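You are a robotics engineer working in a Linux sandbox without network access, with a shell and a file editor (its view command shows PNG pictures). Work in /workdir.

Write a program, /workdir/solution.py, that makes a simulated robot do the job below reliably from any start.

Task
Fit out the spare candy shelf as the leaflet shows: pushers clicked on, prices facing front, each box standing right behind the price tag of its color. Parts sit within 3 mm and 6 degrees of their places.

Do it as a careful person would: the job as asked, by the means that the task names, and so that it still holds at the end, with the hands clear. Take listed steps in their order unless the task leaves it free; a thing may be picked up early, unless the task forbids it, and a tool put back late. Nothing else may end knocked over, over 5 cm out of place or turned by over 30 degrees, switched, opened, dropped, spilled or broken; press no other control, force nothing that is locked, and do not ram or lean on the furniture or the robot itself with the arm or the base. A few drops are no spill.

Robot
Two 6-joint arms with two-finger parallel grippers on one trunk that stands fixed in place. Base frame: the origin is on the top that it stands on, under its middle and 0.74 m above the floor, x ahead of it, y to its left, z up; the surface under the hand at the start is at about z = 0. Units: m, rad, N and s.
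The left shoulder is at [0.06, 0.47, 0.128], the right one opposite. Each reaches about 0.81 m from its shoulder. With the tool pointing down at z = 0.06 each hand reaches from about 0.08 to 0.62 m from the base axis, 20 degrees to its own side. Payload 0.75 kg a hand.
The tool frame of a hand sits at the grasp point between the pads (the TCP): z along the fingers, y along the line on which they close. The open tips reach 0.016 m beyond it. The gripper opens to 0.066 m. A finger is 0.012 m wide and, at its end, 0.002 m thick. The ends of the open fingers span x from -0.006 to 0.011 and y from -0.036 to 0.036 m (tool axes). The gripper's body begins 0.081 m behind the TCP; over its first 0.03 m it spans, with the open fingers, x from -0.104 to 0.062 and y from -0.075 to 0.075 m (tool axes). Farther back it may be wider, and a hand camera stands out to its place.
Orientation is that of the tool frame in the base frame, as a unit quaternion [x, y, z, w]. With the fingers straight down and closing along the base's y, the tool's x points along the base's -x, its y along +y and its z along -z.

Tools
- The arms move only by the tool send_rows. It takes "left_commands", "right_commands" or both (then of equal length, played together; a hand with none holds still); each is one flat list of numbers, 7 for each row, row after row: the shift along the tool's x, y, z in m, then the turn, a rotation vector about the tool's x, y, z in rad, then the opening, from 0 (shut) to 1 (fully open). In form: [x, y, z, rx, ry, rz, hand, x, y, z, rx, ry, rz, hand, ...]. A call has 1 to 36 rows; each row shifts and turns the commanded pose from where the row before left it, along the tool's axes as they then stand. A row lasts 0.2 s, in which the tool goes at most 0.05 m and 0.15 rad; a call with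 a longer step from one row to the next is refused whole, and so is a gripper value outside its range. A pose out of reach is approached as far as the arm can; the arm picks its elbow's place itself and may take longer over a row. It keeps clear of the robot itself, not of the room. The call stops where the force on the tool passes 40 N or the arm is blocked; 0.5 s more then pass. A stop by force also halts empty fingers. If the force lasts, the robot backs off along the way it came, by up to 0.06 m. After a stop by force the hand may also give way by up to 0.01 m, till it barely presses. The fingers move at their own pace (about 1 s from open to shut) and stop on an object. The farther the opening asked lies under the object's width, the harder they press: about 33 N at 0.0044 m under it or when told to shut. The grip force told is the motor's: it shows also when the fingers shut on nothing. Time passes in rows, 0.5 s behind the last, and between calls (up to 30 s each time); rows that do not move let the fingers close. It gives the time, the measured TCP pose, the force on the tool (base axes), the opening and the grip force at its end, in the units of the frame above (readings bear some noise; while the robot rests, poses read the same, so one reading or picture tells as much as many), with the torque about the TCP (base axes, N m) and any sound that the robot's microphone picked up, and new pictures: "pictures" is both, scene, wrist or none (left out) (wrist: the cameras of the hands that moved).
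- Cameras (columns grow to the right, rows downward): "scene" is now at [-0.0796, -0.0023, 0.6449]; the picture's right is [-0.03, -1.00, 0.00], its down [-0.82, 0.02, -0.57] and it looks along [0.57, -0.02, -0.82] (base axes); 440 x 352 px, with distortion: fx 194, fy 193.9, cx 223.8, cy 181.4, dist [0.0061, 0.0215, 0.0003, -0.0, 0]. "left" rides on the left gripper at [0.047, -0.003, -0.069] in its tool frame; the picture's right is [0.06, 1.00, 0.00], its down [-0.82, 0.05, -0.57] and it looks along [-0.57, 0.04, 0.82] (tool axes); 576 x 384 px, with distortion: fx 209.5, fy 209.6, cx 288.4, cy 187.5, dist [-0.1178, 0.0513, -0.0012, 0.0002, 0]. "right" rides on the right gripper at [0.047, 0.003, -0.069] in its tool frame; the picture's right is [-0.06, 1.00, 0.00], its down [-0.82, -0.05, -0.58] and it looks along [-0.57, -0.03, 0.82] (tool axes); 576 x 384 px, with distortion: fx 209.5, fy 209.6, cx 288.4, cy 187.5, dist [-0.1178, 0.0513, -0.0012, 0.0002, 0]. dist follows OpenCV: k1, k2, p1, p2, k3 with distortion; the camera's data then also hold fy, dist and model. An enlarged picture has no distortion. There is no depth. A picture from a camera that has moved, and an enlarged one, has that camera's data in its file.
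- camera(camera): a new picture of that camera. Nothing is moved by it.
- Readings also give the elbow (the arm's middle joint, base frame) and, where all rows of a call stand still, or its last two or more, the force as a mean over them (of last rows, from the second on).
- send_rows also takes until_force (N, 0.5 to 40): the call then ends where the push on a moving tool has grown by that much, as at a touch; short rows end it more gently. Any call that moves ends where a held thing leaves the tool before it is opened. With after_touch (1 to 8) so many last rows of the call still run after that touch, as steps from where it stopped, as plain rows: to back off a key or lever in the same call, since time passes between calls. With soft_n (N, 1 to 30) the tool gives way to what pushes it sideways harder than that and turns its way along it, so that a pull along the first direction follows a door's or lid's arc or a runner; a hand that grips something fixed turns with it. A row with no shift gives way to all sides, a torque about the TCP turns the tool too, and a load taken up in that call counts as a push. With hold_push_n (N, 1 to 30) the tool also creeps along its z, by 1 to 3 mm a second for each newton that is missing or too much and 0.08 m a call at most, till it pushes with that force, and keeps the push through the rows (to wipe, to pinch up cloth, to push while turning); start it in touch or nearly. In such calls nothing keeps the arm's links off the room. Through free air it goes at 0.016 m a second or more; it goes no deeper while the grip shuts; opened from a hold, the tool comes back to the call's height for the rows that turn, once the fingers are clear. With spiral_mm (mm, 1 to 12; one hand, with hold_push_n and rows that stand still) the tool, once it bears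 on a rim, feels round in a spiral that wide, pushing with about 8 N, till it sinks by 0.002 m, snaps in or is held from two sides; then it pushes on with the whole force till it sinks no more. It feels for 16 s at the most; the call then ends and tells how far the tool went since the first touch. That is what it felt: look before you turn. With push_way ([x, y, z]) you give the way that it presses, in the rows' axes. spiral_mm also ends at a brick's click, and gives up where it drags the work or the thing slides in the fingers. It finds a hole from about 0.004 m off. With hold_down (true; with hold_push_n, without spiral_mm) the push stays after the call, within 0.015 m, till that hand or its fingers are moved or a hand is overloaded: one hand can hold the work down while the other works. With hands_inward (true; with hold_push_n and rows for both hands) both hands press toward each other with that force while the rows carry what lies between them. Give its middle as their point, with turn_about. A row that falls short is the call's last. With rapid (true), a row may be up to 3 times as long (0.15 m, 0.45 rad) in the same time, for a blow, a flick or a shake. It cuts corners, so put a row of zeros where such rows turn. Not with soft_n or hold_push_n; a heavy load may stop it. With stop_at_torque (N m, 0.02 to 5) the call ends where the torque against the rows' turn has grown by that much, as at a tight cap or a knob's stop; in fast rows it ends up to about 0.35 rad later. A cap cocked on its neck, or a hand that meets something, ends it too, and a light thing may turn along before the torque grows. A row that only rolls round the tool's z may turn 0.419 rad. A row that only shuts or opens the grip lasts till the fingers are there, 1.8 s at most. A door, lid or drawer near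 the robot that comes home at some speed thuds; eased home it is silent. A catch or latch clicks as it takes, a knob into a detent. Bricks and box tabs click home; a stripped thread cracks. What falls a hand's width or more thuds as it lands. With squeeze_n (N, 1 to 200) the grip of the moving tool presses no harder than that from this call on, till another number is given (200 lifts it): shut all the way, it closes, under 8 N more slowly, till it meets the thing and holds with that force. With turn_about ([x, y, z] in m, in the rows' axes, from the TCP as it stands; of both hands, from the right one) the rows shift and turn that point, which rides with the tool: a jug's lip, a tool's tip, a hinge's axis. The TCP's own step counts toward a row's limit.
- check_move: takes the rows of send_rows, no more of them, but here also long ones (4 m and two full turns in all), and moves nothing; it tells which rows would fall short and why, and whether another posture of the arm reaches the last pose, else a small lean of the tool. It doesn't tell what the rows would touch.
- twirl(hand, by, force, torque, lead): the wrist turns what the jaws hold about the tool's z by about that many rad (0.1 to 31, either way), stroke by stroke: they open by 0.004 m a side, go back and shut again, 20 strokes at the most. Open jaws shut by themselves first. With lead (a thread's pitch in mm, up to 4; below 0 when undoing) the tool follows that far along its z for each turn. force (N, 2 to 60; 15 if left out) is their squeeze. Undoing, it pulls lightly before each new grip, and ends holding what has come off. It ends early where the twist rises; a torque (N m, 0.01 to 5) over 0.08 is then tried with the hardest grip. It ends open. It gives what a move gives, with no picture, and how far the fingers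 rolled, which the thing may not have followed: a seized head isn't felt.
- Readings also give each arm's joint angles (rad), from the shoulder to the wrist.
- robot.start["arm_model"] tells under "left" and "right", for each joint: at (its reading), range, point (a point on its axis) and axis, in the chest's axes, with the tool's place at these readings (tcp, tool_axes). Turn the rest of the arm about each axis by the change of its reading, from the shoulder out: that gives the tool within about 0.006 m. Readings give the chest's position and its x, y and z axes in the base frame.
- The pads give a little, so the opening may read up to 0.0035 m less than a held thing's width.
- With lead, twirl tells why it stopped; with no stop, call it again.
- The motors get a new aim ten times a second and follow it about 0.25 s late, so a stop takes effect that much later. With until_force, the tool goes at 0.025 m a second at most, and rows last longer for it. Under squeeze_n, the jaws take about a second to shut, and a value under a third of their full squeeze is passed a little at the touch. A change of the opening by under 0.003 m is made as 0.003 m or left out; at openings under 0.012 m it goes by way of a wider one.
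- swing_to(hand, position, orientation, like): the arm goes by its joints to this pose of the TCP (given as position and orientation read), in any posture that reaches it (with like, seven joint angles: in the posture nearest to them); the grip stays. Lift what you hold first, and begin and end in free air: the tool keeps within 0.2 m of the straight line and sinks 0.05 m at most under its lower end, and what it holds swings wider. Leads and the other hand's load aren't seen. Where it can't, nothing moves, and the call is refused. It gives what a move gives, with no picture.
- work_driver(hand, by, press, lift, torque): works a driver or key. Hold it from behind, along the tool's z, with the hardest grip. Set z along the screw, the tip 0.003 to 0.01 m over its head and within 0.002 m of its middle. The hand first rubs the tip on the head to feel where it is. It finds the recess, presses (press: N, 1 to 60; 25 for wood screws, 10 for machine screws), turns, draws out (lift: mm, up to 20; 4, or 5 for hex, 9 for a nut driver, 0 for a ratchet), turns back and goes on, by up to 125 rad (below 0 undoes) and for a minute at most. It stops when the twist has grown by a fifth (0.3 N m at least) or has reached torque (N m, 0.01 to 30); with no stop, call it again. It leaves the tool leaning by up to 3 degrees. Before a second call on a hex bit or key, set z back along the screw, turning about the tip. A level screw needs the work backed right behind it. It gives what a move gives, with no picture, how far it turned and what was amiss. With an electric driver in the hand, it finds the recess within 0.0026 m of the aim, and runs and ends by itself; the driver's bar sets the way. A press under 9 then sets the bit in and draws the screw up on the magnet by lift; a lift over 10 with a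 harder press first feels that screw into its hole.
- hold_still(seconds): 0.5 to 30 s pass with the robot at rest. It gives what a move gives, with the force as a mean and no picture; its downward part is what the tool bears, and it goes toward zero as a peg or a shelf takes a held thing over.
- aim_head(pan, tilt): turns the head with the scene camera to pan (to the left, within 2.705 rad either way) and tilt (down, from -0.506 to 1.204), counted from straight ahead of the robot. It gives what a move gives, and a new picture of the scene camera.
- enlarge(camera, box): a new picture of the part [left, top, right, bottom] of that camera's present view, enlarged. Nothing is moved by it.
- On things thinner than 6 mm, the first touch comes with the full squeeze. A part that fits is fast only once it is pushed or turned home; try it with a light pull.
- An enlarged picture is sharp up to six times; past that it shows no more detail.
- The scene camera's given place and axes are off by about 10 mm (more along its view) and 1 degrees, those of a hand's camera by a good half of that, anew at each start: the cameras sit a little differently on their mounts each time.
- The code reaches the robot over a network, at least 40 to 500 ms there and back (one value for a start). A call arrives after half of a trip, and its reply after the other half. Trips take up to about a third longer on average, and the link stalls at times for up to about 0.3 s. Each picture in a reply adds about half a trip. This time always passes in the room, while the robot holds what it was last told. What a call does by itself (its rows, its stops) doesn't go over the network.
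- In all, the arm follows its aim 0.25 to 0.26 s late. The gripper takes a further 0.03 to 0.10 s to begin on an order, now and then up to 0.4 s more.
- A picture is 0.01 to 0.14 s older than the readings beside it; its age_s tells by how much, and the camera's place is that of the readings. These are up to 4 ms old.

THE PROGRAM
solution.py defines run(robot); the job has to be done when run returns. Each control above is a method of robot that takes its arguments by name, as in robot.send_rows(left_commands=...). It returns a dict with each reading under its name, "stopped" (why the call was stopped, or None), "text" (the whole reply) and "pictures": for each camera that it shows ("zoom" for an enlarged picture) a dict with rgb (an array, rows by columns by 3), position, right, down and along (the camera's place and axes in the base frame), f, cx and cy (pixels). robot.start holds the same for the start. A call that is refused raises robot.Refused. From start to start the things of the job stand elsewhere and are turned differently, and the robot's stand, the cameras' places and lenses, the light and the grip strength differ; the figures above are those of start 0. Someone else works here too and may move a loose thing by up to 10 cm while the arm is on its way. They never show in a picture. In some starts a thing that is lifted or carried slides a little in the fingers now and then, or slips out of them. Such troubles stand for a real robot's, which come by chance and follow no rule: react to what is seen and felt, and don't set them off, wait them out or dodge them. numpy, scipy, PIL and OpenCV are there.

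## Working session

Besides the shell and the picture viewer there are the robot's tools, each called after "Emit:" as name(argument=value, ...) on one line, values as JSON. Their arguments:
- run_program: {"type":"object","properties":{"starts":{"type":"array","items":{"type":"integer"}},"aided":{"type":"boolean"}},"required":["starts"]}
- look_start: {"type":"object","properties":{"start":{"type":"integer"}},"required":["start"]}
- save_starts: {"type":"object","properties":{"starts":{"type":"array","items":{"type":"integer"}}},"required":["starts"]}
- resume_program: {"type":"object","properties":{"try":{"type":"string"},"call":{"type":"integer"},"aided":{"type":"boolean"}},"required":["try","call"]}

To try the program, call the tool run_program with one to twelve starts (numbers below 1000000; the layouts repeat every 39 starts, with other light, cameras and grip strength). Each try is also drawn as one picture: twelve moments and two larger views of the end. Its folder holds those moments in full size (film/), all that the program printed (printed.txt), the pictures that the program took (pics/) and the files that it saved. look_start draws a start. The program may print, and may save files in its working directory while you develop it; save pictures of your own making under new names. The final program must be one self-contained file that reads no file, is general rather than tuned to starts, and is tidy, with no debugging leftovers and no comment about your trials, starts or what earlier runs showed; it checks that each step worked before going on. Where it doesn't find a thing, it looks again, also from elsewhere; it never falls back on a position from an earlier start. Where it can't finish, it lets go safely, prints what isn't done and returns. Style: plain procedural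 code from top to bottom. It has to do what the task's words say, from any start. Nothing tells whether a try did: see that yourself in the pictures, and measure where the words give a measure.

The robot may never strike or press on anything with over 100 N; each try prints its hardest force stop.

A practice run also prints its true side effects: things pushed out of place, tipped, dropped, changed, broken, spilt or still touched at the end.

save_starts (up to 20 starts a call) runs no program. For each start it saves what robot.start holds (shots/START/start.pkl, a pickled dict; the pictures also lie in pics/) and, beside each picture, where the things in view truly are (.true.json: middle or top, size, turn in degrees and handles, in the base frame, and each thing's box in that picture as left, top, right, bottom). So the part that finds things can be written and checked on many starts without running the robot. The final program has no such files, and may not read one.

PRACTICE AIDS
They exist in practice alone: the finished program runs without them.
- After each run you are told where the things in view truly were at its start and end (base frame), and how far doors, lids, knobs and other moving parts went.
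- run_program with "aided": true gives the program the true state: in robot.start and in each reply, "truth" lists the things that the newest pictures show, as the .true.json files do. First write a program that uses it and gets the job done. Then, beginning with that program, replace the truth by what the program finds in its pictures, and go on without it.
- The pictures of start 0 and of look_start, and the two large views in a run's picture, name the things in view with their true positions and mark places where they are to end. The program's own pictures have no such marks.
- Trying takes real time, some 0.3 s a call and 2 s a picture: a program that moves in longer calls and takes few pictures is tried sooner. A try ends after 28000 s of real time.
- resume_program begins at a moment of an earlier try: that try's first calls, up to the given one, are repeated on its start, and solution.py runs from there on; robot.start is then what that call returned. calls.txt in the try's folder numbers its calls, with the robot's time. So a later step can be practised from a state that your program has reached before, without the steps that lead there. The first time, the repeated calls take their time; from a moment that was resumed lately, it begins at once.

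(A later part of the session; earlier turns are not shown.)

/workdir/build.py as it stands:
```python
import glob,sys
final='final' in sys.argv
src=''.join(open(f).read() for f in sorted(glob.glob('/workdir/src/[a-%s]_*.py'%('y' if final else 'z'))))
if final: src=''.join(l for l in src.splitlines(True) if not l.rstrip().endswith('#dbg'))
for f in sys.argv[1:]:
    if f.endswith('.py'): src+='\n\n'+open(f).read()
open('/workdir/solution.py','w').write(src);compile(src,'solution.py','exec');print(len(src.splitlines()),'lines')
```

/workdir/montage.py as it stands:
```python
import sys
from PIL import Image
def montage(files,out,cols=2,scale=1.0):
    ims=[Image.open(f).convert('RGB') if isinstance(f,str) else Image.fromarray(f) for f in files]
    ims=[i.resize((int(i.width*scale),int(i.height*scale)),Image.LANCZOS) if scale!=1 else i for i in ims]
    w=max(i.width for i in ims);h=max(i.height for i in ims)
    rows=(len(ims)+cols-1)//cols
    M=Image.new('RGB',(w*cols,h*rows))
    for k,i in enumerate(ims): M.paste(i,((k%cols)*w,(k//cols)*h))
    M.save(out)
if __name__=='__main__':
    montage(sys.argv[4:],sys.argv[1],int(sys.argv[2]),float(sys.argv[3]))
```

Emit:
run_program(starts=[117,118,121,122,123,124,125,126,127,128,129,130])

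```text
start 117: the program ran to its end; ended at 1108 s after 758 calls; force stops 0; side effects: none; picture: runs/021_start117/film.png
truly, at the start (base frame, m): lane divider middle [0.346, 0.325, 0.033], turned -89.0 degrees; lane divider middle [0.347, 0.27, 0.033], turned -89.0 degrees; red price tag middle [0.466, -0.322, 0.023], turned -99.0 degrees; raisin box middle [0.363, -0.413, 0.05], turned -99.0 degrees; green price tag middle [0.292, -0.296, 0.023], turned -99.0 degrees; mint box middle [0.45, -0.426, 0.05], turned -99.0 degrees; yellow price tag middle [0.379, -0.309, 0.023], turned -99.0 degrees; fruit chew box middle [0.291, -0.398, 0.05], turned -178.0 degrees; lane pusher middle [0.258, 0.188, 0.036], turned -89.0 degrees; lane pusher middle [0.324, 0.195, 0.022], turned 79.0 degrees; lane pusher middle [0.434, 0.191, 0.036], turned -89.0 degrees; spare candy shelf middle [0.365, -0.052, 0.03], turned -89.0 degrees; candy tray middle [0.37, -0.364, 0.007], turned -99.0 degrees; divider tray middle [0.347, 0.245, 0.009], turned -89.0 degrees; candy shelf leaflet middle [0.595, 0.251, 0.133], turned -89.0 degrees
truly, at the end (base frame, m): lane divider middle [0.359, -0.011, 0.034], turned 91.0 degrees; lane divider middle [0.362, -0.092, 0.034], turned -89.0 degrees; red price tag middle [0.252, 0.028, 0.027], turned -90.0 degrees; raisin box middle [0.273, 0.028, 0.051], turned 92.0 degrees; green price tag middle [0.254, -0.052, 0.027], turned -89.0 degrees; mint box middle [0.274, -0.053, 0.051], turned 90.0 degrees; yellow price tag middle [0.254, -0.134, 0.027], turned -89.0 degrees; fruit chew box middle [0.277, -0.133, 0.051], turned -89.0 degrees; lane pusher middle [0.419, -0.05, 0.041], turned -89.0 degrees; lane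 pusher middle [0.42, -0.131, 0.041], turned -89.0 degrees; lane pusher middle [0.417, 0.031, 0.041], turned -89.0 degrees; candy tray middle [0.37, -0.364, 0.007], turned -98.0 degrees; divider tray middle [0.347, 0.245, 0.009], turned -89.0 degrees
The shelf is fitted out.

start 118: the program ran to its end; ended at 1413 s after 935 calls; force stops 0; side effects: none; picture: runs/021_start118/film.png
truly, at the start (base frame, m): lane divider middle [0.411, 0.369, 0.033], turned -98.0 degrees; lane divider middle [0.403, 0.314, 0.033], turned -98.0 degrees; red price tag middle [0.443, -0.276, 0.023], turned -103.0 degrees; raisin box middle [0.333, -0.359, 0.05], turned -103.0 degrees; green price tag middle [0.271, -0.237, 0.023], turned -103.0 degrees; mint box middle [0.419, -0.379, 0.05], turned -103.0 degrees; yellow price tag middle [0.357, -0.257, 0.023], turned -103.0 degrees; fruit chew box middle [0.267, -0.321, 0.05], turned 28.0 degrees; lane pusher middle [0.302, 0.248, 0.036], turned -98.0 degrees; lane pusher middle [0.369, 0.222, 0.022], turned 92.0 degrees; lane pusher middle [0.476, 0.223, 0.036], turned -98.0 degrees; spare candy shelf middle [0.38, -0.003, 0.03], turned -96.0 degrees; candy tray middle [0.344, -0.31, 0.007], turned -103.0 degrees; divider tray middle [0.399, 0.289, 0.009], turned -98.0 degrees; candy shelf leaflet middle [0.647, 0.269, 0.133], turned -96.0 degrees
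truly, at the end (base frame, m): lane divider middle [0.37, -0.042, 0.034], turned 83.0 degrees; lane divider middle [0.379, 0.038, 0.034], turned 84.0 degrees; red price tag middle [0.277, 0.091, 0.027], turned -97.0 degrees; raisin box middle [0.299, 0.089, 0.051], turned -96.0 degrees; green price tag middle [0.268, 0.01, 0.027], turned -96.0 degrees; mint box middle [0.29, 0.008, 0.051], turned -97.0 degrees; yellow price tag middle [0.258, -0.07, 0.027], turned -96.0 degrees; fruit chew box middle [0.28, -0.073, 0.051], turned 83.0 degrees; lane pusher middle [0.442, 0.072, 0.041], turned -96.0 degrees; lane pusher middle [0.423, -0.089, 0.041], turned -96.0 degrees; lane pusher middle [0.433, -0.008, 0.041], turned -97.0 degrees; candy tray middle [0.342, -0.31, 0.007], turned -102.0 degrees; divider tray middle [0.399, 0.291, 0.009], turned -98.0 degrees
Trying again: no way was found to take the pusher to its place
The shelf is fitted out.

start 121: the program ran to its end; ended at 1242 s after 778 calls; force stops 0; side effects: none; picture: runs/021_start121/film.png
truly, at the start (base frame, m): lane divider middle [0.349, 0.315, 0.033], turned -89.0 degrees; lane divider middle [0.35, 0.26, 0.033], turned -89.0 degrees; red price tag middle [0.491, -0.306, 0.023], turned -96.0 degrees; raisin box middle [0.406, -0.403, 0.05], turned 30.0 degrees; green price tag middle [0.316, -0.287, 0.023], turned -96.0 degrees; mint box middle [0.48, -0.41, 0.05], turned -96.0 degrees; yellow price tag middle [0.404, -0.296, 0.023], turned -96.0 degrees; fruit chew box middle [0.323, -0.393, 0.05], turned -5.0 degrees; lane pusher middle [0.25, 0.17, 0.022], turned 88.0 degrees; lane pusher middle [0.349, 0.18, 0.036], turned -89.0 degrees; lane pusher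 middle [0.443, 0.17, 0.022], turned -59.0 degrees; spare candy shelf middle [0.371, -0.047, 0.03], turned -92.0 degrees; divider tray middle [0.35, 0.235, 0.009], turned -89.0 degrees; candy tray middle [0.398, -0.351, 0.007], turned -96.0 degrees; candy shelf leaflet middle [0.616, 0.245, 0.133], turned -92.0 degrees
truly, at the end (base frame, m): lane divider middle [0.367, -0.007, 0.034], turned 88.0 degrees; lane divider middle [0.364, -0.088, 0.034], turned -92.0 degrees; red price tag middle [0.261, 0.037, 0.027], turned -92.0 degrees; raisin box middle [0.282, 0.037, 0.051], turned 89.0 degrees; green price tag middle [0.258, -0.043, 0.027], turned -91.0 degrees; mint box middle [0.28, -0.044, 0.051], turned 89.0 degrees; yellow price tag middle [0.256, -0.124, 0.027], turned -92.0 degrees; fruit chew box middle [0.277, -0.124, 0.051], turned 89.0 degrees; lane pusher middle [0.424, -0.049, 0.041], turned -92.0 degrees; lane pusher middle [0.426, 0.032, 0.041], turned -92.0 degrees; lane pusher middle [0.421, -0.13, 0.041], turned -91.0 degrees; candy tray middle [0.397, -0.351, 0.007], turned -96.0 degrees; divider tray middle [0.35, 0.235, 0.009], turned -89.0 degrees
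The shelf is fitted out.

start 122: the program ran to its end; ended at 1178 s after 786 calls; force stops 0; side effects: none; picture: runs/021_start122/film.png
truly, at the start (base frame, m): lane divider middle [0.283, 0.315, 0.033], turned -82.0 degrees; lane divider middle [0.291, 0.261, 0.033], turned -82.0 degrees; red price tag middle [0.413, -0.271, 0.023], turned -74.0 degrees; raisin box middle [0.379, -0.417, 0.05], turned 106.0 degrees; green price tag middle [0.244, -0.32, 0.023], turned -74.0 degrees; mint box middle [0.442, -0.372, 0.05], turned -74.0 degrees; yellow price tag middle [0.328, -0.296, 0.023], turned -74.0 degrees; fruit chew box middle [0.273, -0.421, 0.05], turned -74.0 degrees; lane pusher middle [0.212, 0.169, 0.036], turned -82.0 degrees; lane pusher middle [0.3, 0.181, 0.036], turned -82.0 degrees; lane pusher middle [0.387, 0.193, 0.036], turned -82.0 degrees; spare candy shelf middle [0.325, -0.063, 0.03], turned -89.0 degrees; candy tray middle [0.344, -0.349, 0.007], turned -74.0 degrees; divider tray middle [0.294, 0.236, 0.009], turned -82.0 degrees; candy shelf leaflet middle [0.558, 0.239, 0.133], turned -89.0 degrees
truly, at the end (base frame, m): lane divider middle [0.321, -0.103, 0.034], turned -89.0 degrees; lane divider middle [0.32, -0.022, 0.034], turned 91.0 degrees; red price tag middle [0.213, 0.018, 0.027], turned -89.0 degrees; raisin box middle [0.234, 0.018, 0.051], turned -89.0 degrees; green price tag middle [0.214, -0.063, 0.027], turned -89.0 degrees; mint box middle [0.235, -0.064, 0.051], turned -89.0 degrees; yellow price tag middle [0.214, -0.144, 0.027], turned -90.0 degrees; fruit chew box middle [0.236, -0.144, 0.051], turned 91.0 degrees; lane pusher middle [0.38, -0.143, 0.041], turned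 -89.0 degrees; lane pusher middle [0.379, -0.062, 0.041], turned -88.0 degrees; lane pusher middle [0.378, 0.019, 0.041], turned -90.0 degrees; candy tray middle [0.344, -0.349, 0.007], turned -74.0 degrees; divider tray middle [0.294, 0.236, 0.009], turned -82.0 degrees
solution.py:480: RuntimeWarning: divide by zero encountered in divide
  uv = np.dstack([part / z * float(view['f']) + float(centre) for part, centre in zip((x, y), view['centre'])])
The shelf is fitted out.

start 123: the program ran to its end; ended at 1381 s after 807 calls; force stops 0; side effects: none; picture: runs/021_start123/film.png
truly, at the start (base frame, m): lane divider middle [0.397, 0.346, 0.033], turned -97.0 degrees; lane divider middle [0.391, 0.292, 0.033], turned -97.0 degrees; red price tag middle [0.427, -0.228, 0.023], turned -90.0 degrees; raisin box middle [0.323, -0.309, 0.05], turned 26.0 degrees; green price tag middle [0.251, -0.227, 0.023], turned -90.0 degrees; mint box middle [0.427, -0.333, 0.05], turned -90.0 degrees; yellow price tag middle [0.339, -0.227, 0.023], turned -90.0 degrees; fruit chew box middle [0.251, -0.332, 0.05], turned -90.0 degrees; lane pusher middle [0.292, 0.223, 0.036], turned -97.0 degrees; lane pusher middle [0.358, 0.217, 0.022], turned 10.0 degrees; lane pusher middle [0.467, 0.202, 0.036], turned -97.0 degrees; divider tray middle [0.388, 0.267, 0.009], turned -97.0 degrees; spare candy shelf middle [0.375, 0.014, 0.03], turned -97.0 degrees; candy tray middle [0.339, -0.282, 0.007], turned -90.0 degrees; candy shelf leaflet middle [0.643, 0.284, 0.133], turned -97.0 degrees
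truly, at the end (base frame, m): lane divider middle [0.373, 0.055, 0.034], turned 83.0 degrees; lane divider middle [0.364, -0.025, 0.034], turned 83.0 degrees; red price tag middle [0.272, 0.109, 0.027], turned -96.0 degrees; raisin box middle [0.294, 0.105, 0.051], turned -96.0 degrees; green price tag middle [0.261, 0.028, 0.027], turned -97.0 degrees; mint box middle [0.285, 0.025, 0.051], turned -96.0 degrees; yellow price tag middle [0.254, -0.052, 0.027], turned -97.0 degrees; fruit chew box middle [0.274, -0.055, 0.051], turned -98.0 degrees; lane pusher middle [0.427, 0.008, 0.041], turned -97.0 degrees; lane pusher middle [0.417, -0.072, 0.041], turned -97.0 degrees; lane pusher middle [0.436, 0.089, 0.041], turned -97.0 degrees; candy tray middle [0.338, -0.282, 0.007], turned -90.0 degrees; divider tray middle [0.388, 0.266, 0.009], turned -96.0 degrees
The shelf is fitted out.

start 124: the program ran to its end; ended at 1172 s after 794 calls; force stops 0; side effects: none; picture: runs/021_start124/film.png
truly, at the start (base frame, m): lane divider middle [0.369, 0.296, 0.033], turned -97.0 degrees; lane divider middle [0.363, 0.242, 0.033], turned -97.0 degrees; red price tag middle [0.433, -0.335, 0.023], turned -98.0 degrees; raisin box middle [0.331, -0.427, 0.05], turned -98.0 degrees; green price tag middle [0.259, -0.311, 0.023], turned -98.0 degrees; mint box middle [0.435, -0.433, 0.05], turned 178.0 degrees; yellow price tag middle [0.346, -0.323, 0.023], turned -98.0 degrees; fruit chew box middle [0.244, -0.415, 0.05], turned -98.0 degrees; lane pusher middle [0.264, 0.173, 0.036], turned -97.0 degrees; lane pusher middle [0.351, 0.163, 0.036], turned -97.0 degrees; lane pusher middle [0.439, 0.152, 0.036], turned -97.0 degrees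; candy tray middle [0.338, -0.377, 0.007], turned -98.0 degrees; spare candy shelf middle [0.36, -0.072, 0.03], turned -96.0 degrees; divider tray middle [0.36, 0.217, 0.009], turned -97.0 degrees; candy shelf leaflet middle [0.627, 0.2, 0.133], turned -96.0 degrees
truly, at the end (base frame, m): lane divider middle [0.359, -0.031, 0.034], turned 83.0 degrees; lane divider middle [0.35, -0.111, 0.034], turned -97.0 degrees; red price tag middle [0.258, 0.021, 0.027], turned -97.0 degrees; raisin box middle [0.278, 0.018, 0.051], turned -97.0 degrees; green price tag middle [0.248, -0.059, 0.027], turned -97.0 degrees; mint box middle [0.27, -0.061, 0.051], turned -96.0 degrees; yellow price tag middle [0.238, -0.14, 0.027], turned -96.0 degrees; fruit chew box middle [0.259, -0.142, 0.051], turned -97.0 degrees; lane pusher middle [0.403, -0.158, 0.041], turned -96.0 degrees; lane pusher middle [0.412, -0.078, 0.041], turned -97.0 degrees; lane pusher middle [0.421, 0.003, 0.041], turned -97.0 degrees; candy tray middle [0.338, -0.377, 0.007], turned -98.0 degrees; divider tray middle [0.36, 0.217, 0.009], turned -97.0 degrees
The shelf is fitted out.

start 125: the program ran to its end; ended at 1279 s after 796 calls; force stops 0; side effects: none; picture: runs/021_start125/film.png
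truly, at the start (base frame, m): lane divider middle [0.415, 0.352, 0.033], turned -105.0 degrees; lane divider middle [0.401, 0.299, 0.033], turned -105.0 degrees; red price tag middle [0.389, -0.228, 0.023], turned -102.0 degrees; raisin box middle [0.276, -0.304, 0.05], turned 65.0 degrees; green price tag middle [0.216, -0.192, 0.023], turned -102.0 degrees; mint box middle [0.367, -0.331, 0.05], turned -102.0 degrees; yellow price tag middle [0.303, -0.21, 0.023], turned -102.0 degrees; fruit chew box middle [0.2, -0.267, 0.05], turned 61.0 degrees; lane pusher middle [0.282, 0.266, 0.022], turned 166.0 degrees; lane pusher middle [0.378, 0.223, 0.036], turned -105.0 degrees; lane pusher middle [0.454, 0.222, 0.022], turned 49.0 degrees; spare candy shelf middle [0.359, 0.013, 0.03], turned -102.0 degrees; divider tray middle [0.394, 0.275, 0.009], turned -105.0 degrees; candy tray middle [0.291, -0.264, 0.007], turned -102.0 degrees; candy shelf leaflet middle [0.651, 0.258, 0.133], turned -102.0 degrees
truly, at the end (base frame, m): lane divider middle [0.362, 0.053, 0.034], turned 78.0 degrees; lane divider middle [0.345, -0.026, 0.034], turned -102.0 degrees; red price tag middle [0.264, 0.116, 0.027], turned -102.0 degrees; raisin box middle [0.285, 0.11, 0.051], turned 79.0 degrees; green price tag middle [0.249, 0.036, 0.027], turned -102.0 degrees; mint box middle [0.27, 0.031, 0.051], turned -102.0 degrees; yellow price tag middle [0.232, -0.043, 0.027], turned -102.0 degrees; fruit chew box middle [0.252, -0.048, 0.051], turned 79.0 degrees; lane pusher middle [0.394, -0.077, 0.041], turned -101.0 degrees; lane pusher middle [0.427, 0.081, 0.041], turned -102.0 degrees; lane pusher middle [0.411, 0.002, 0.041], turned -102.0 degrees; candy tray middle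 [0.292, -0.264, 0.007], turned -102.0 degrees; divider tray middle [0.394, 0.275, 0.009], turned -105.0 degrees
The shelf is fitted out.

start 126: the program ran to its end; ended at 1476 s after 928 calls; force stops 0; side effects: none; picture: runs/021_start126/film.png
truly, at the start (base frame, m): lane divider middle [0.404, 0.369, 0.033], turned -105.0 degrees; lane divider middle [0.389, 0.316, 0.033], turned -105.0 degrees; red price tag middle [0.39, -0.223, 0.023], turned -105.0 degrees; raisin box middle [0.292, -0.297, 0.05], turned -138.0 degrees; green price tag middle [0.22, -0.179, 0.023], turned -105.0 degrees; mint box middle [0.363, -0.325, 0.05], turned -105.0 degrees; yellow price tag middle [0.305, -0.201, 0.023], turned -105.0 degrees; fruit chew box middle [0.193, -0.28, 0.05], turned -105.0 degrees; lane pusher middle [0.282, 0.262, 0.036], turned -105.0 degrees; lane pusher middle [0.365, 0.264, 0.022], turned 73.0 degrees; lane pusher middle [0.452, 0.216, 0.036], turned -105.0 degrees; spare candy shelf middle [0.334, 0.024, 0.03], turned -103.0 degrees; divider tray middle [0.383, 0.292, 0.009], turned -105.0 degrees; candy tray middle [0.291, -0.254, 0.007], turned -105.0 degrees; candy shelf leaflet middle [0.632, 0.261, 0.133], turned -103.0 degrees
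truly, at the end (base frame, m): lane divider middle [0.318, -0.019, 0.034], turned 79.0 degrees; lane divider middle [0.333, 0.061, 0.034], turned -101.0 degrees; red price tag middle [0.236, 0.122, 0.027], turned -101.0 degrees; raisin box middle [0.256, 0.117, 0.051], turned -101.0 degrees; green price tag middle [0.221, 0.042, 0.027], turned -101.0 degrees; mint box middle [0.242, 0.037, 0.051], turned -101.0 degrees; yellow price tag middle [0.205, -0.038, 0.027], turned -100.0 degrees; fruit chew box middle [0.226, -0.042, 0.051], turned -101.0 degrees; lane pusher middle [0.383, 0.009, 0.041], turned -102.0 degrees; lane pusher middle [0.367, -0.07, 0.041], turned -101.0 degrees; lane pusher middle [0.399, 0.089, 0.041], turned -103.0 degrees; candy tray middle [0.292, -0.254, 0.007], turned -105.0 degrees; divider tray middle [0.383, 0.293, 0.009], turned -105.0 degrees
The shelf is fitted out.

start 127: the program ran to its end; ended at 1150 s after 763 calls; force stops 0; side effects: none; picture: runs/021_start127/film.png
truly, at the start (base frame, m): lane divider middle [0.371, 0.302, 0.033], turned -94.0 degrees; lane divider middle [0.367, 0.247, 0.033], turned -94.0 degrees; red price tag middle [0.479, -0.304, 0.023], turned -86.0 degrees; raisin box middle [0.399, -0.415, 0.05], turned -86.0 degrees; green price tag middle [0.303, -0.317, 0.023], turned -86.0 degrees; mint box middle [0.487, -0.408, 0.05], turned -86.0 degrees; yellow price tag middle [0.391, -0.31, 0.023], turned -86.0 degrees; fruit chew box middle [0.311, -0.421, 0.05], turned -86.0 degrees; lane pusher middle [0.272, 0.173, 0.036], turned -94.0 degrees; lane pusher middle [0.36, 0.167, 0.036], turned -94.0 degrees; lane pusher middle [0.448, 0.161, 0.036], turned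 -94.0 degrees; spare candy shelf middle [0.382, -0.039, 0.03], turned -90.0 degrees; candy tray middle [0.395, -0.365, 0.007], turned -86.0 degrees; divider tray middle [0.366, 0.222, 0.009], turned -94.0 degrees; candy shelf leaflet middle [0.619, 0.26, 0.133], turned -90.0 degrees
truly, at the end (base frame, m): lane divider middle [0.377, 0.001, 0.034], turned 90.0 degrees; lane divider middle [0.377, -0.08, 0.034], turned -90.0 degrees; red price tag middle [0.27, 0.041, 0.027], turned -91.0 degrees; raisin box middle [0.291, 0.041, 0.051], turned -91.0 degrees; green price tag middle [0.27, -0.039, 0.027], turned -90.0 degrees; mint box middle [0.291, -0.039, 0.051], turned 90.0 degrees; yellow price tag middle [0.269, -0.12, 0.027], turned -90.0 degrees; fruit chew box middle [0.29, -0.121, 0.051], turned -91.0 degrees; lane pusher middle [0.434, -0.121, 0.041], turned -89.0 degrees; lane pusher middle [0.435, -0.04, 0.041], turned -91.0 degrees; lane pusher middle [0.436, 0.041, 0.041], turned -91.0 degrees; candy tray middle [0.395, -0.365, 0.007], turned -86.0 degrees; divider tray middle [0.366, 0.222, 0.009], turned -94.0 degrees
The shelf is fitted out.

start 128: the program ran to its end; ended at 1477 s after 800 calls; force stops 0; side effects: none; picture: runs/021_start128/film.png
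truly, at the start (base frame, m): lane divider middle [0.364, 0.338, 0.033], turned -106.0 degrees; lane divider middle [0.349, 0.285, 0.033], turned -106.0 degrees; red price tag middle [0.393, -0.236, 0.023], turned -89.0 degrees; raisin box middle [0.308, -0.343, 0.05], turned -89.0 degrees; green price tag middle [0.217, -0.24, 0.023], turned -89.0 degrees; mint box middle [0.375, -0.317, 0.05], turned -131.0 degrees; yellow price tag middle [0.305, -0.238, 0.023], turned -89.0 degrees; fruit chew box middle [0.22, -0.345, 0.05], turned -89.0 degrees; lane pusher middle [0.233, 0.237, 0.022], turned 73.0 degrees; lane pusher middle [0.319, 0.195, 0.022], turned 72.0 degrees; lane pusher middle [0.382, 0.176, 0.022], turned -105.0 degrees; spare candy shelf middle [0.312, 0.002, 0.03], turned -102.0 degrees; candy tray middle [0.306, -0.293, 0.007], turned -89.0 degrees; divider tray middle [0.343, 0.261, 0.009], turned -106.0 degrees; candy shelf leaflet middle [0.604, 0.246, 0.133], turned -102.0 degrees
truly, at the end (base frame, m): lane divider middle [0.298, -0.037, 0.034], turned 78.0 degrees; lane divider middle [0.315, 0.042, 0.034], turned 78.0 degrees; red price tag middle [0.219, 0.104, 0.027], turned -102.0 degrees; raisin box middle [0.239, 0.1, 0.051], turned -102.0 degrees; green price tag middle [0.202, 0.025, 0.027], turned -101.0 degrees; mint box middle [0.223, 0.02, 0.051], turned -102.0 degrees; yellow price tag middle [0.186, -0.054, 0.027], turned -102.0 degrees; fruit chew box middle [0.206, -0.058, 0.051], turned -102.0 degrees; lane pusher middle [0.364, -0.009, 0.041], turned -102.0 degrees; lane pusher middle [0.381, 0.07, 0.041], turned -102.0 degrees; lane pusher middle [0.347, -0.089, 0.041], turned -102.0 degrees; candy tray middle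 [0.306, -0.293, 0.007], turned -89.0 degrees; divider tray middle [0.343, 0.261, 0.009], turned -106.0 degrees
The shelf is fitted out.

start 129: the program ran to its end; ended at 1586 s after 841 calls; force stops 1, the hardest at 42 N; side effects: none; picture: runs/021_start129/film.png
truly, at the start (base frame, m): lane divider middle [0.161, 0.335, 0.033], turned -75.0 degrees; lane divider middle [0.176, 0.282, 0.033], turned -75.0 degrees; red price tag middle [0.412, -0.233, 0.023], turned -79.0 degrees; raisin box middle [0.33, -0.351, 0.05], turned 159.0 degrees; green price tag middle [0.239, -0.268, 0.023], turned -79.0 degrees; mint box middle [0.432, -0.336, 0.05], turned -79.0 degrees; yellow price tag middle [0.325, -0.25, 0.023], turned -79.0 degrees; fruit chew box middle [0.26, -0.371, 0.05], turned -79.0 degrees; lane pusher middle [0.11, 0.181, 0.036], turned -75.0 degrees; lane pusher middle [0.188, 0.188, 0.022], turned 91.0 degrees; lane pusher middle [0.272, 0.207, 0.022], turned 19.0 degrees; candy shelf leaflet middle [0.441, 0.291, 0.133], turned -81.0 degrees; candy tray middle [0.336, -0.304, 0.007], turned -79.0 degrees; spare candy shelf middle [0.259, -0.043, 0.03], turned -81.0 degrees; divider tray middle [0.182, 0.258, 0.009], turned -75.0 degrees
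truly, at the end (base frame, m): lane divider middle [0.259, -0.085, 0.034], turned -81.0 degrees; lane divider middle [0.246, -0.005, 0.034], turned 99.0 degrees; red price tag middle [0.133, 0.018, 0.027], turned -81.0 degrees; raisin box middle [0.156, 0.02, 0.051], turned -81.0 degrees; green price tag middle [0.147, -0.062, 0.027], turned -81.0 degrees; mint box middle [0.169, -0.06, 0.051], turned 99.0 degrees; yellow price tag middle [0.159, -0.143, 0.027], turned -81.0 degrees; fruit chew box middle [0.18, -0.138, 0.051], turned -81.0 degrees; lane pusher middle [0.297, 0.045, 0.041], turned -80.0 degrees; lane pusher middle [0.31, -0.035, 0.041], turned -80.0 degrees; lane pusher middle [0.323, -0.115, 0.041], turned -81.0 degrees; divider tray middle [0.182, 0.26, 0.009], turned -75.0 degrees; candy tray middle [0.336, -0.304, 0.007], turned -79.0 degrees; candy shelf leaflet middle [0.494, 0.296, 0.133], turned -68.0 degrees
Trying again: the left arm stopped: stopped in row 25 (left hand): the force on the tool passed its limit at 42 N (the readings are from after the stop); the commanded pose is now the measured one
The shelf is fitted out.

start 130: the program ran to its end; ended at 1406 s after 773 calls; force stops 0; side effects: none; picture: runs/021_start130/film.png
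truly, at the start (base frame, m): lane divider middle [0.219, 0.335, 0.033], turned -83.0 degrees; lane divider middle [0.226, 0.281, 0.033], turned -83.0 degrees; red price tag middle [0.464, -0.262, 0.023], turned -67.0 degrees; raisin box middle [0.424, -0.393, 0.05], turned -67.0 degrees; green price tag middle [0.302, -0.331, 0.023], turned -67.0 degrees; mint box middle [0.505, -0.358, 0.05], turned -67.0 degrees; yellow price tag middle [0.383, -0.297, 0.023], turned -67.0 degrees; fruit chew box middle [0.35, -0.443, 0.05], turned 91.0 degrees; lane pusher middle [0.134, 0.209, 0.022], turned -5.0 degrees; lane pusher middle [0.234, 0.201, 0.036], turned -83.0 degrees; lane pusher middle [0.321, 0.212, 0.036], turned -83.0 degrees; candy tray middle [0.404, -0.347, 0.007], turned -67.0 degrees; spare candy shelf middle [0.32, -0.022, 0.03], turned -78.0 degrees; divider tray middle [0.229, 0.256, 0.009], turned -83.0 degrees; candy shelf leaflet middle [0.485, 0.321, 0.133], turned -78.0 degrees
truly, at the end (base frame, m): lane divider middle [0.322, -0.063, 0.034], turned -78.0 degrees; lane divider middle [0.305, 0.016, 0.034], turned 102.0 degrees; red price tag middle [0.191, 0.033, 0.027], turned -78.0 degrees; raisin box middle [0.213, 0.038, 0.051], turned 101.0 degrees; green price tag middle [0.209, -0.046, 0.027], turned -78.0 degrees; mint box middle [0.231, -0.043, 0.051], turned 102.0 degrees; yellow price tag middle [0.227, -0.125, 0.027], turned -78.0 degrees; fruit chew box middle [0.248, -0.12, 0.051], turned 102.0 degrees; lane pusher middle [0.388, -0.09, 0.041], turned -78.0 degrees; lane pusher middle [0.371, -0.011, 0.041], turned -78.0 degrees; lane pusher middle [0.354, 0.068, 0.041], turned -77.0 degrees; divider tray middle [0.229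, 0.256, 0.009], turned -83.0 degrees; candy tray middle [0.403, -0.348, 0.007], turned -67.0 degrees; candy shelf leaflet middle [0.485, 0.321, 0.133], turned -78.0 degrees
The shelf is fitted out.
```

```bash
cd /workdir && grep -n -v "lower\|view\|press\|stops so far': '1" runs/021_start129/log.txt | cut -c1-200 | sed -n 1,75p; grep -n "TROUBLE" -B8 runs/021_start129/log.txt | cut -c1-250
```

```text
1:['red', 'green', 'yellow'] [336.8 302.   -0.1  -0.1   0.1  -1. ]
2:   read red price tag [ 8.4 25.7 27.9] [74.6 24.8 56.9] [1. 1. 1. 1.]
3:   read green price tag [ 8.1 14.5 13.8] [61.  63.6 84.2] [1. 1. 1. 1.]
4:   read yellow price tag [ 6.7 14.  12.3] [74.  73.8 88.2] [1. 1. 1. 1.]
5:    shelf 0.86 [ 0.   0.1 -0. ]
6:   sight 0.81 [ 17.1 -11.9  -3.9   0.1   0.6   3.6]
7:   sight 0.85 [-3.2 -4.9  3.1  0.4  0.5  0.1]
8:   sight 0.90 [-0.   1.8 -1.7  0.5 -0.  -0. ]
9:   sight 0.82 [ 0.1  0.4 -1.3 -0.  -0.1  0.1]
10:   sight 0.86 [-0.2  0.1 -0.2 -0.2 -0.1 -0.1]
11:   sight 0.83 [ 0.1  0.   0.2 -0.  -0.2  0. ]
12:   sight 0.85 [ 0.  -0.1  0.3 -0.   0.  -0.1]
13:   sight 0.87 [-0.   0.1  0.  -0.  -0.  -0. ]
14:calibrated 8 8 0.7819982868406197 [-20.9  11.2  -1. ] 103.7
15:    shelf 0.86 [-0.  0. -0.]
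16:   sight 0.83 [-21.6 -15.3   0.1  -0.6   4.   -1.9]
17:   sight 0.86 [ 5.   4.3  3.6  0.3 -0.4  0.2]
18:   sight 0.90 [ 0.6 -0.2  0.2  0.1 -0.2 -0. ]
19:   sight 0.80 [ 0.7 -1.5 -1.5 -0.3 -0.  -0.3]
20:   sight 0.88 [ 0.1  0.8  1.   0.1 -0.1  0.1]
21:   sight 0.81 [ 1.7 -2.  -2.  -0.3 -0.  -0.1]
22:   sight 0.84 [-0.3 -0.5 -1.4 -0.   0.  -0. ]
23:   sight 0.88 [-0.4 -0.4 -0.2  0.1  0.2  0.2]
24:calibrated 8 8 2.2611255103965417 [-28.7  13.    2.5] 165.6
25:    shelf 0.86 [-0.  0. -0.]
26:PLAN divider 1.8 [('left', 34)] 165.6
27:   0068_take divider like 0.89 moved [-3.   0.3  0.9  0.1  0.1 -0.1] 177.6
28:   0071_take divider like 0.89 moved [-3.2 -0.   1.  -0.4  0.2 -0. ] 182.7
29:   closed 0.0022 [ 1.3  0.6  0.9 -0.5  0.1  0.4]
30:    shelf 0.89 [0. 0. 0.]
34:   0083_grip divider like 0.63 moved [-4.9  0.   2.5 -0.8 -0.5  0.2] 211.0
35:    shelf 0.89 [0. 0. 0.]
39:   0091_grip divider like 0.57 moved [-1.1 -0.2  0.5  0.8  0.2  0.1] 223.3
57:    shelf 0.89 [ 0. -0. -0.]
61:   0113_grip divider like 0.52 moved [ 0.1 -0.  -0.2  0.5 -0.8 -0.1] 258.9
62:    shelf 0.89 [-0. -0. -0.]
66:   0120_done divider like 0.71 off [ 0.  -0.  -0.3 -0.   0.  -0. ] 270.0
67:    shelf 0.85 [ 0. -0. -0.]
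68:   0125_stock divider like 0.88 off [ 0.  -0.  -0.1  0.   0.1 -0. ] 288.5
69:PLAN divider 7.6 [('left', 50), ('right', 19)] 288.5
70:   0134_take divider like 0.85 moved [-1.8  0.8  0.9  0.2 -0.4 -0.1] 299.9
71:   0137_take divider like 0.85 moved [-1.4  0.3  0.9  0.2 -0.2  0.1] 305.0
72:   closed 0.0022 [ 0.7  0.7  0.7 -0.6  1.1 -0.4]
73:   0146_grip divider like 0.49 moved [-13.7  -0.2  -2.6  -0.4   4.1   0.2] 329.9
74:   0149_take divider like 0.64 moved [-0.1 -0.4  0.5 -0.5 -0.  -0.1] 338.8
75:   0151_take divider like 0.59 moved [ 1.5  0.3 -0.1  0.3 -0.4  0. ] 342.1
76:   closed 0.0022 [-0.5 -1.1  1.8  0.2 -0.1 -0.1]
77:    shelf 0.78 [0.  0.1 0. ]
81:   0164_grip divider like 0.71 moved [-10.1   0.   -2.5  -0.1   2.9   0.1] 375.0
82:    shelf 0.79 [-0.  0. -0.]
86:   0172_grip divider like 0.74 moved [ 0.3  0.5  0.1  0.   0.1 -0.1] 388.0
108:    shelf 0.78 [ 0.  0. -0.]
112:   0198_grip divider like 0.76 moved [ 0.1  0.1  0.  -0.2 -0.7 -0.5] 430.9
113:    shelf 0.77 [-0. -0.  0.]
117:   0205_done divider like 0.76 off [-0.1  0.2 -0.1 -0.  -0.1  0. ] 441.9
118:    shelf 0.85 [-0. -0. -0.]
119:   0210_stock divider like 0.83 off [ 0.   0.  -0.9 -0.   0.1 -0. ] 460.4
120:   0210_stock divider like 0.88 off [ 0.  -0.  -0.1  0.   0.1 -0. ] 460.4
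121:PLAN pusher 2.6 [('left', 26)] 460.4
122:   0219_take pusher like 0.72 moved [-0.1 -0.1  0.8 -0.2 -0.4  0.2] 474.2
123:   0222_take pusher like 0.80 moved [-0.1 -0.2  0.4 -0.2  0.2  0. ] 479.5
124:   closed 0.0028 [ 1.4  0.7  1.9 -0.   0.5  0. ]
125:    shelf 0.87 [-0.  0.  0.]
129:   0233_grip pusher like 0.68 moved [-0.2 -0.2  0.8 -0.1  0.5  0.1] 503.0
130:    shelf 0.87 [ 0.  0. -0.]
134:   0241_grip pusher like 0.65 moved [-0.2  0.3  0.3 -0.   0.2  0.2] 514.4
150:  !! call 257 546.2 None {'heard': 'snap'}
152:    shelf 0.85 [ 0.2  0.1 -0.1]
153:   0265_stock divider like 0.83 off [ 0.   0.  -0.9 -0.   0.1  0. ] 567.4
154:   0265_stock divider like 0.88 off [ 0.1 -0.  -0.1  0.   0.2 -0. ] 567.4
155:PLAN pusher 7.4 [('left', 117), ('right', 27)] 567.4
156:   0274_take pusher like 0.74 moved [ 1.4  1.8  0.4 -0.4  0.4  1.2] 579.2
157:   0277_take pusher like 0.76 moved [ 0.  -0.2  0.2 -0.   0.   0.1] 584.1
158:   closed 0.0292 [ 0.   0.4  0.9 -0.2 -0.1 -0.1]
159:   0283_grip pusher like 0.45 moved [ 0.6 -0.  -0.6  0.4  0.1  0.1] 596.6
156-   0274_take pusher like 0.74 moved [ 1.4  1.8  0.4 -0.4  0.4  1.2] 579.2
157-   0277_take pusher like 0.76 moved [ 0.  -0.2  0.2 -0.   0.   0.1] 584.1
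158-   closed 0.0292 [ 0.   0.4  0.9 -0.2 -0.1 -0.1]
159-   0283_grip pusher like 0.45 moved [ 0.6 -0.  -0.6  0.4  0.1  0.1] 596.6
160-   0286_take pusher like 0.73 moved [-0.4 -1.4  1.3  0.   0.1  0.1] 607.4
161-   0288_take pusher like 0.69 moved [ 0.5  0.2 -0.2  0.1 -0.2 -0.3] 610.5
162-   closed 0.0028 [-0.2  0.6 -0.4 -0.4 -0.2 -0.2]
163-  !! call 296 634.6 stopped in row 25 (left hand): the force on the tool passed its limit at 42 N (the readings are from after the stop); the commanded pose is now the measured one {'stops so far': '1, the hardest at 42 N', 'stopped in row 25 (le
164:TROUBLE the left arm stopped: stopped in row 25 (left hand): the force on the tool passed its limit at 42 N (the readings are from after the stop); the commanded pose is now the measured one [634.6, 296] 
```

View /workdir/runs/021_start129/film.png

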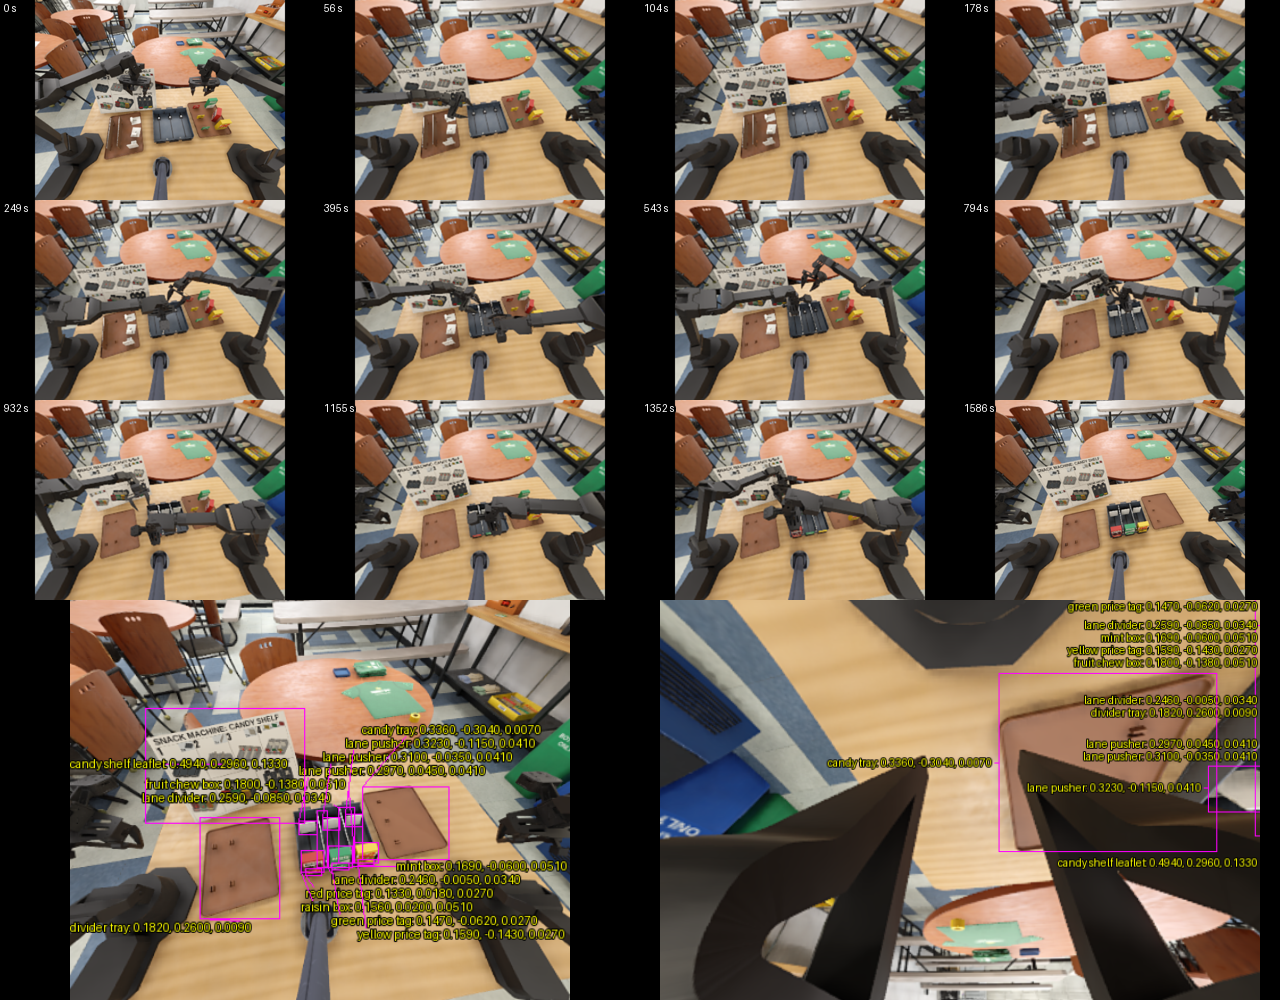

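```bash
cd /workdir && sed -n '288,300p' runs/021_start129/calls.txt; sed -n '163,170p' runs/021_start129/log.txt | cut -c1-700; ls runs/021_start129 | head -40; cat > dev/peek.py <<'E'
def run(robot):
    from PIL import Image
    for k, v in robot.start.items():
        if k.startswith(('left_', 'right_')) or k == 'stopped': print(k, v)
    r = robot.enlarge(camera='scene', box=[60, 50, 310, 250])
    Image.fromarray(r['pictures']['zoom']['rgb']).save('peek_scene.png')
    r = robot.camera(camera='left')
    Image.fromarray(r['pictures']['left']['rgb']).save('peek_left.png')
    r = robot.camera(camera='right')
    Image.fromarray(r['pictures']['right']['rgb']).save('peek_right.png')
E
python3 build.py dev/peek.py
```

```text
288 610.9 s enlarge
289 613.7 s send_rows
290 615.5 s send_rows
291 617.1 s send_rows
292 618.6 s send_rows
293 621.4 s send_rows
294 626.7 s send_rows
295 628.6 s send_rows
296 634.6 s send_rows
297 636.4 s send_rows
298 639.3 s send_rows
299 640.8 s send_rows
300 645.3 s send_rows
  !! call 296 634.6 stopped in row 25 (left hand): the force on the tool passed its limit at 42 N (the readings are from after the stop); the commanded pose is now the measured one {'stops so far': '1, the hardest at 42 N', 'stopped in row 25 (left hand)': 'the force on the tool passed its limit at 42 N (the readings are from after the stop); the commanded pose is now the measured one'}
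TROUBLE the left arm stopped: stopped in row 25 (left hand): the force on the tool passed its limit at 42 N (the readings are from after the stop); the commanded pose is now the measured one [634.6, 296] 
  !! call 297 636.4 None {'stops so far': '1, the hardest at 42 N'}
PLAN pusher 9.3 [('right', 0)] 636.4
  !! call 298 639.3 None {'stops so far': '1, the hardest at 42 N'}
  !! call 299 640.8 None {'stops so far': '1, the hardest at 42 N'}
  !! call 300 645.3 None {'stops so far': '1, the hardest at 42 N'}
    shelf 0.85 [0. 0. 0.]
0065_survey.jpg
0065_survey.pkl
0068_take.jpg
0071_take.jpg
0083_grip.jpg
0083_grip.pkl
0091_grip.jpg
0091_grip.pkl
0113_grip.jpg
0113_grip.pkl
0120_done.jpg
0131_survey.jpg
0134_take.jpg
0137_take.jpg
0146_grip.jpg
0146_grip.pkl
0149_take.jpg
0151_take.jpg
0164_grip.jpg
0164_grip.pkl
0172_grip.jpg
0172_grip.pkl
0198_grip.jpg
0198_grip.pkl
0205_done.jpg
0216_survey.jpg
0219_take.jpg
0222_take.jpg
0233_grip.jpg
0241_grip.jpg
0271_survey.jpg
0274_take.jpg
0277_take.jpg
0283_grip.jpg
0286_take.jpg
0288_take.jpg
0304_grip.jpg
0312_grip.jpg
0341_survey.jpg
0344_take.jpg
1933 lines
```

Emit:
resume_program(try="021_start129", call=296, aided=true)

```text
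start 129: the program ran to its end; ended at 637 s after 3 calls; force stops 1, the hardest at 42 N; side effects: cs pusher2 is still touched; candy leaflet is still touched; picture: runs/022_start129/film.png
truly, at the start (base frame, m): lane divider middle [0.161, 0.335, 0.033], turned -75.0 degrees; lane divider middle [0.176, 0.282, 0.033], turned -75.0 degrees; red price tag middle [0.412, -0.233, 0.023], turned -79.0 degrees; raisin box middle [0.33, -0.351, 0.05], turned 159.0 degrees; green price tag middle [0.239, -0.268, 0.023], turned -79.0 degrees; mint box middle [0.432, -0.336, 0.05], turned -79.0 degrees; yellow price tag middle [0.325, -0.25, 0.023], turned -79.0 degrees; fruit chew box middle [0.26, -0.371, 0.05], turned -79.0 degrees; lane pusher middle [0.11, 0.181, 0.036], turned -75.0 degrees; lane pusher middle [0.188, 0.188, 0.022], turned 91.0 degrees; lane pusher middle [0.272, 0.207, 0.022], turned 19.0 degrees; candy shelf leaflet middle [0.441, 0.291, 0.133], turned -81.0 degrees; candy tray middle [0.336, -0.304, 0.007], turned -79.0 degrees; spare candy shelf middle [0.259, -0.043, 0.03], turned -81.0 degrees; divider tray middle [0.182, 0.258, 0.009], turned -75.0 degrees
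truly, at the end (base frame, m): lane divider middle [0.259, -0.084, 0.034], turned -81.0 degrees; lane divider middle [0.246, -0.005, 0.034], turned 99.0 degrees; red price tag middle [0.412, -0.233, 0.023], turned -79.0 degrees; raisin box middle [0.33, -0.351, 0.05], turned 159.0 degrees; green price tag middle [0.239, -0.268, 0.023], turned -79.0 degrees; mint box middle [0.432, -0.336, 0.05], turned -79.0 degrees; yellow price tag middle [0.325, -0.25, 0.023], turned -79.0 degrees; fruit chew box middle [0.26, -0.371, 0.05], turned -79.0 degrees; lane pusher middle [0.297, 0.045, 0.041], turned -81.0 degrees; lane pusher middle [0.187, 0.189, 0.022], turned 90.0 degrees; lane pusher middle [0.309, -0.034, 0.105], turned -81.0 degrees; spare candy shelf middle [0.259, -0.043, 0.03], turned -81.0 degrees; candy tray middle [0.336, -0.304, 0.007], turned -79.0 degrees; candy shelf leaflet middle [0.444, 0.288, 0.133], turned -80.0 degrees; divider tray middle [0.182, 0.26, 0.009], turned -75.0 degrees
stopped stopped in row 25 (left hand): the force on the tool passed its limit at 42 N (the readings are from after the stop); the commanded pose is now the measured one
left_position [0.3959, 0.0479, 0.2732]
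left_orientation [-0.149, 0.87, -0.381, -0.277]
left_wrist_force [7.7, -5.1, 4.5]
left_torque [0.24, -0.07, 0.25]
left_grip_width 0.066
left_gripper_force 0.1
left_joint angles [0.588, 0.485, 0.0, 1.023, 0.972, 1.499, 0.92]
left_elbow [0.22, 0.363, 0.366]
right_position [0.296, -0.0432, 0.1372]
right_orientation [0.755, -0.655, -0.021, 0.026]
right_wrist_force [0.0, -0.8, 0.2]
right_torque [-0.1, 0.02, -0.02]
right_grip_width 0.0028
right_gripper_force 33.2
right_joint angles [1.045, 0.506, 0.0, 1.148, 0.049, 1.532, -0.67]
right_elbow [0.159, -0.299, 0.3619]
```

```bash
cd /workdir && python3 montage.py /tmp/pk.png 2 1.4 runs/022_start129/peek_scene.png runs/022_start129/peek_left.png runs/022_start129/peek_right.png runs/021_start129/0271_survey.jpg; ls runs/021_start129/*survey*; python3 montage.py /tmp/sv.png 3 0.5 runs/021_start129/*survey.jpg
```

```text
runs/021_start129/0065_survey.jpg
runs/021_start129/0065_survey.pkl
runs/021_start129/0131_survey.jpg
runs/021_start129/0216_survey.jpg
runs/021_start129/0271_survey.jpg
runs/021_start129/0341_survey.jpg
runs/021_start129/0409_survey.jpg
runs/021_start129/0536_survey.jpg
runs/021_start129/0599_survey.jpg
runs/021_start129/0659_survey.jpg
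runs/021_start129/0718_survey.jpg
runs/021_start129/0780_survey.jpg
runs/021_start129/0841_survey.jpg
```

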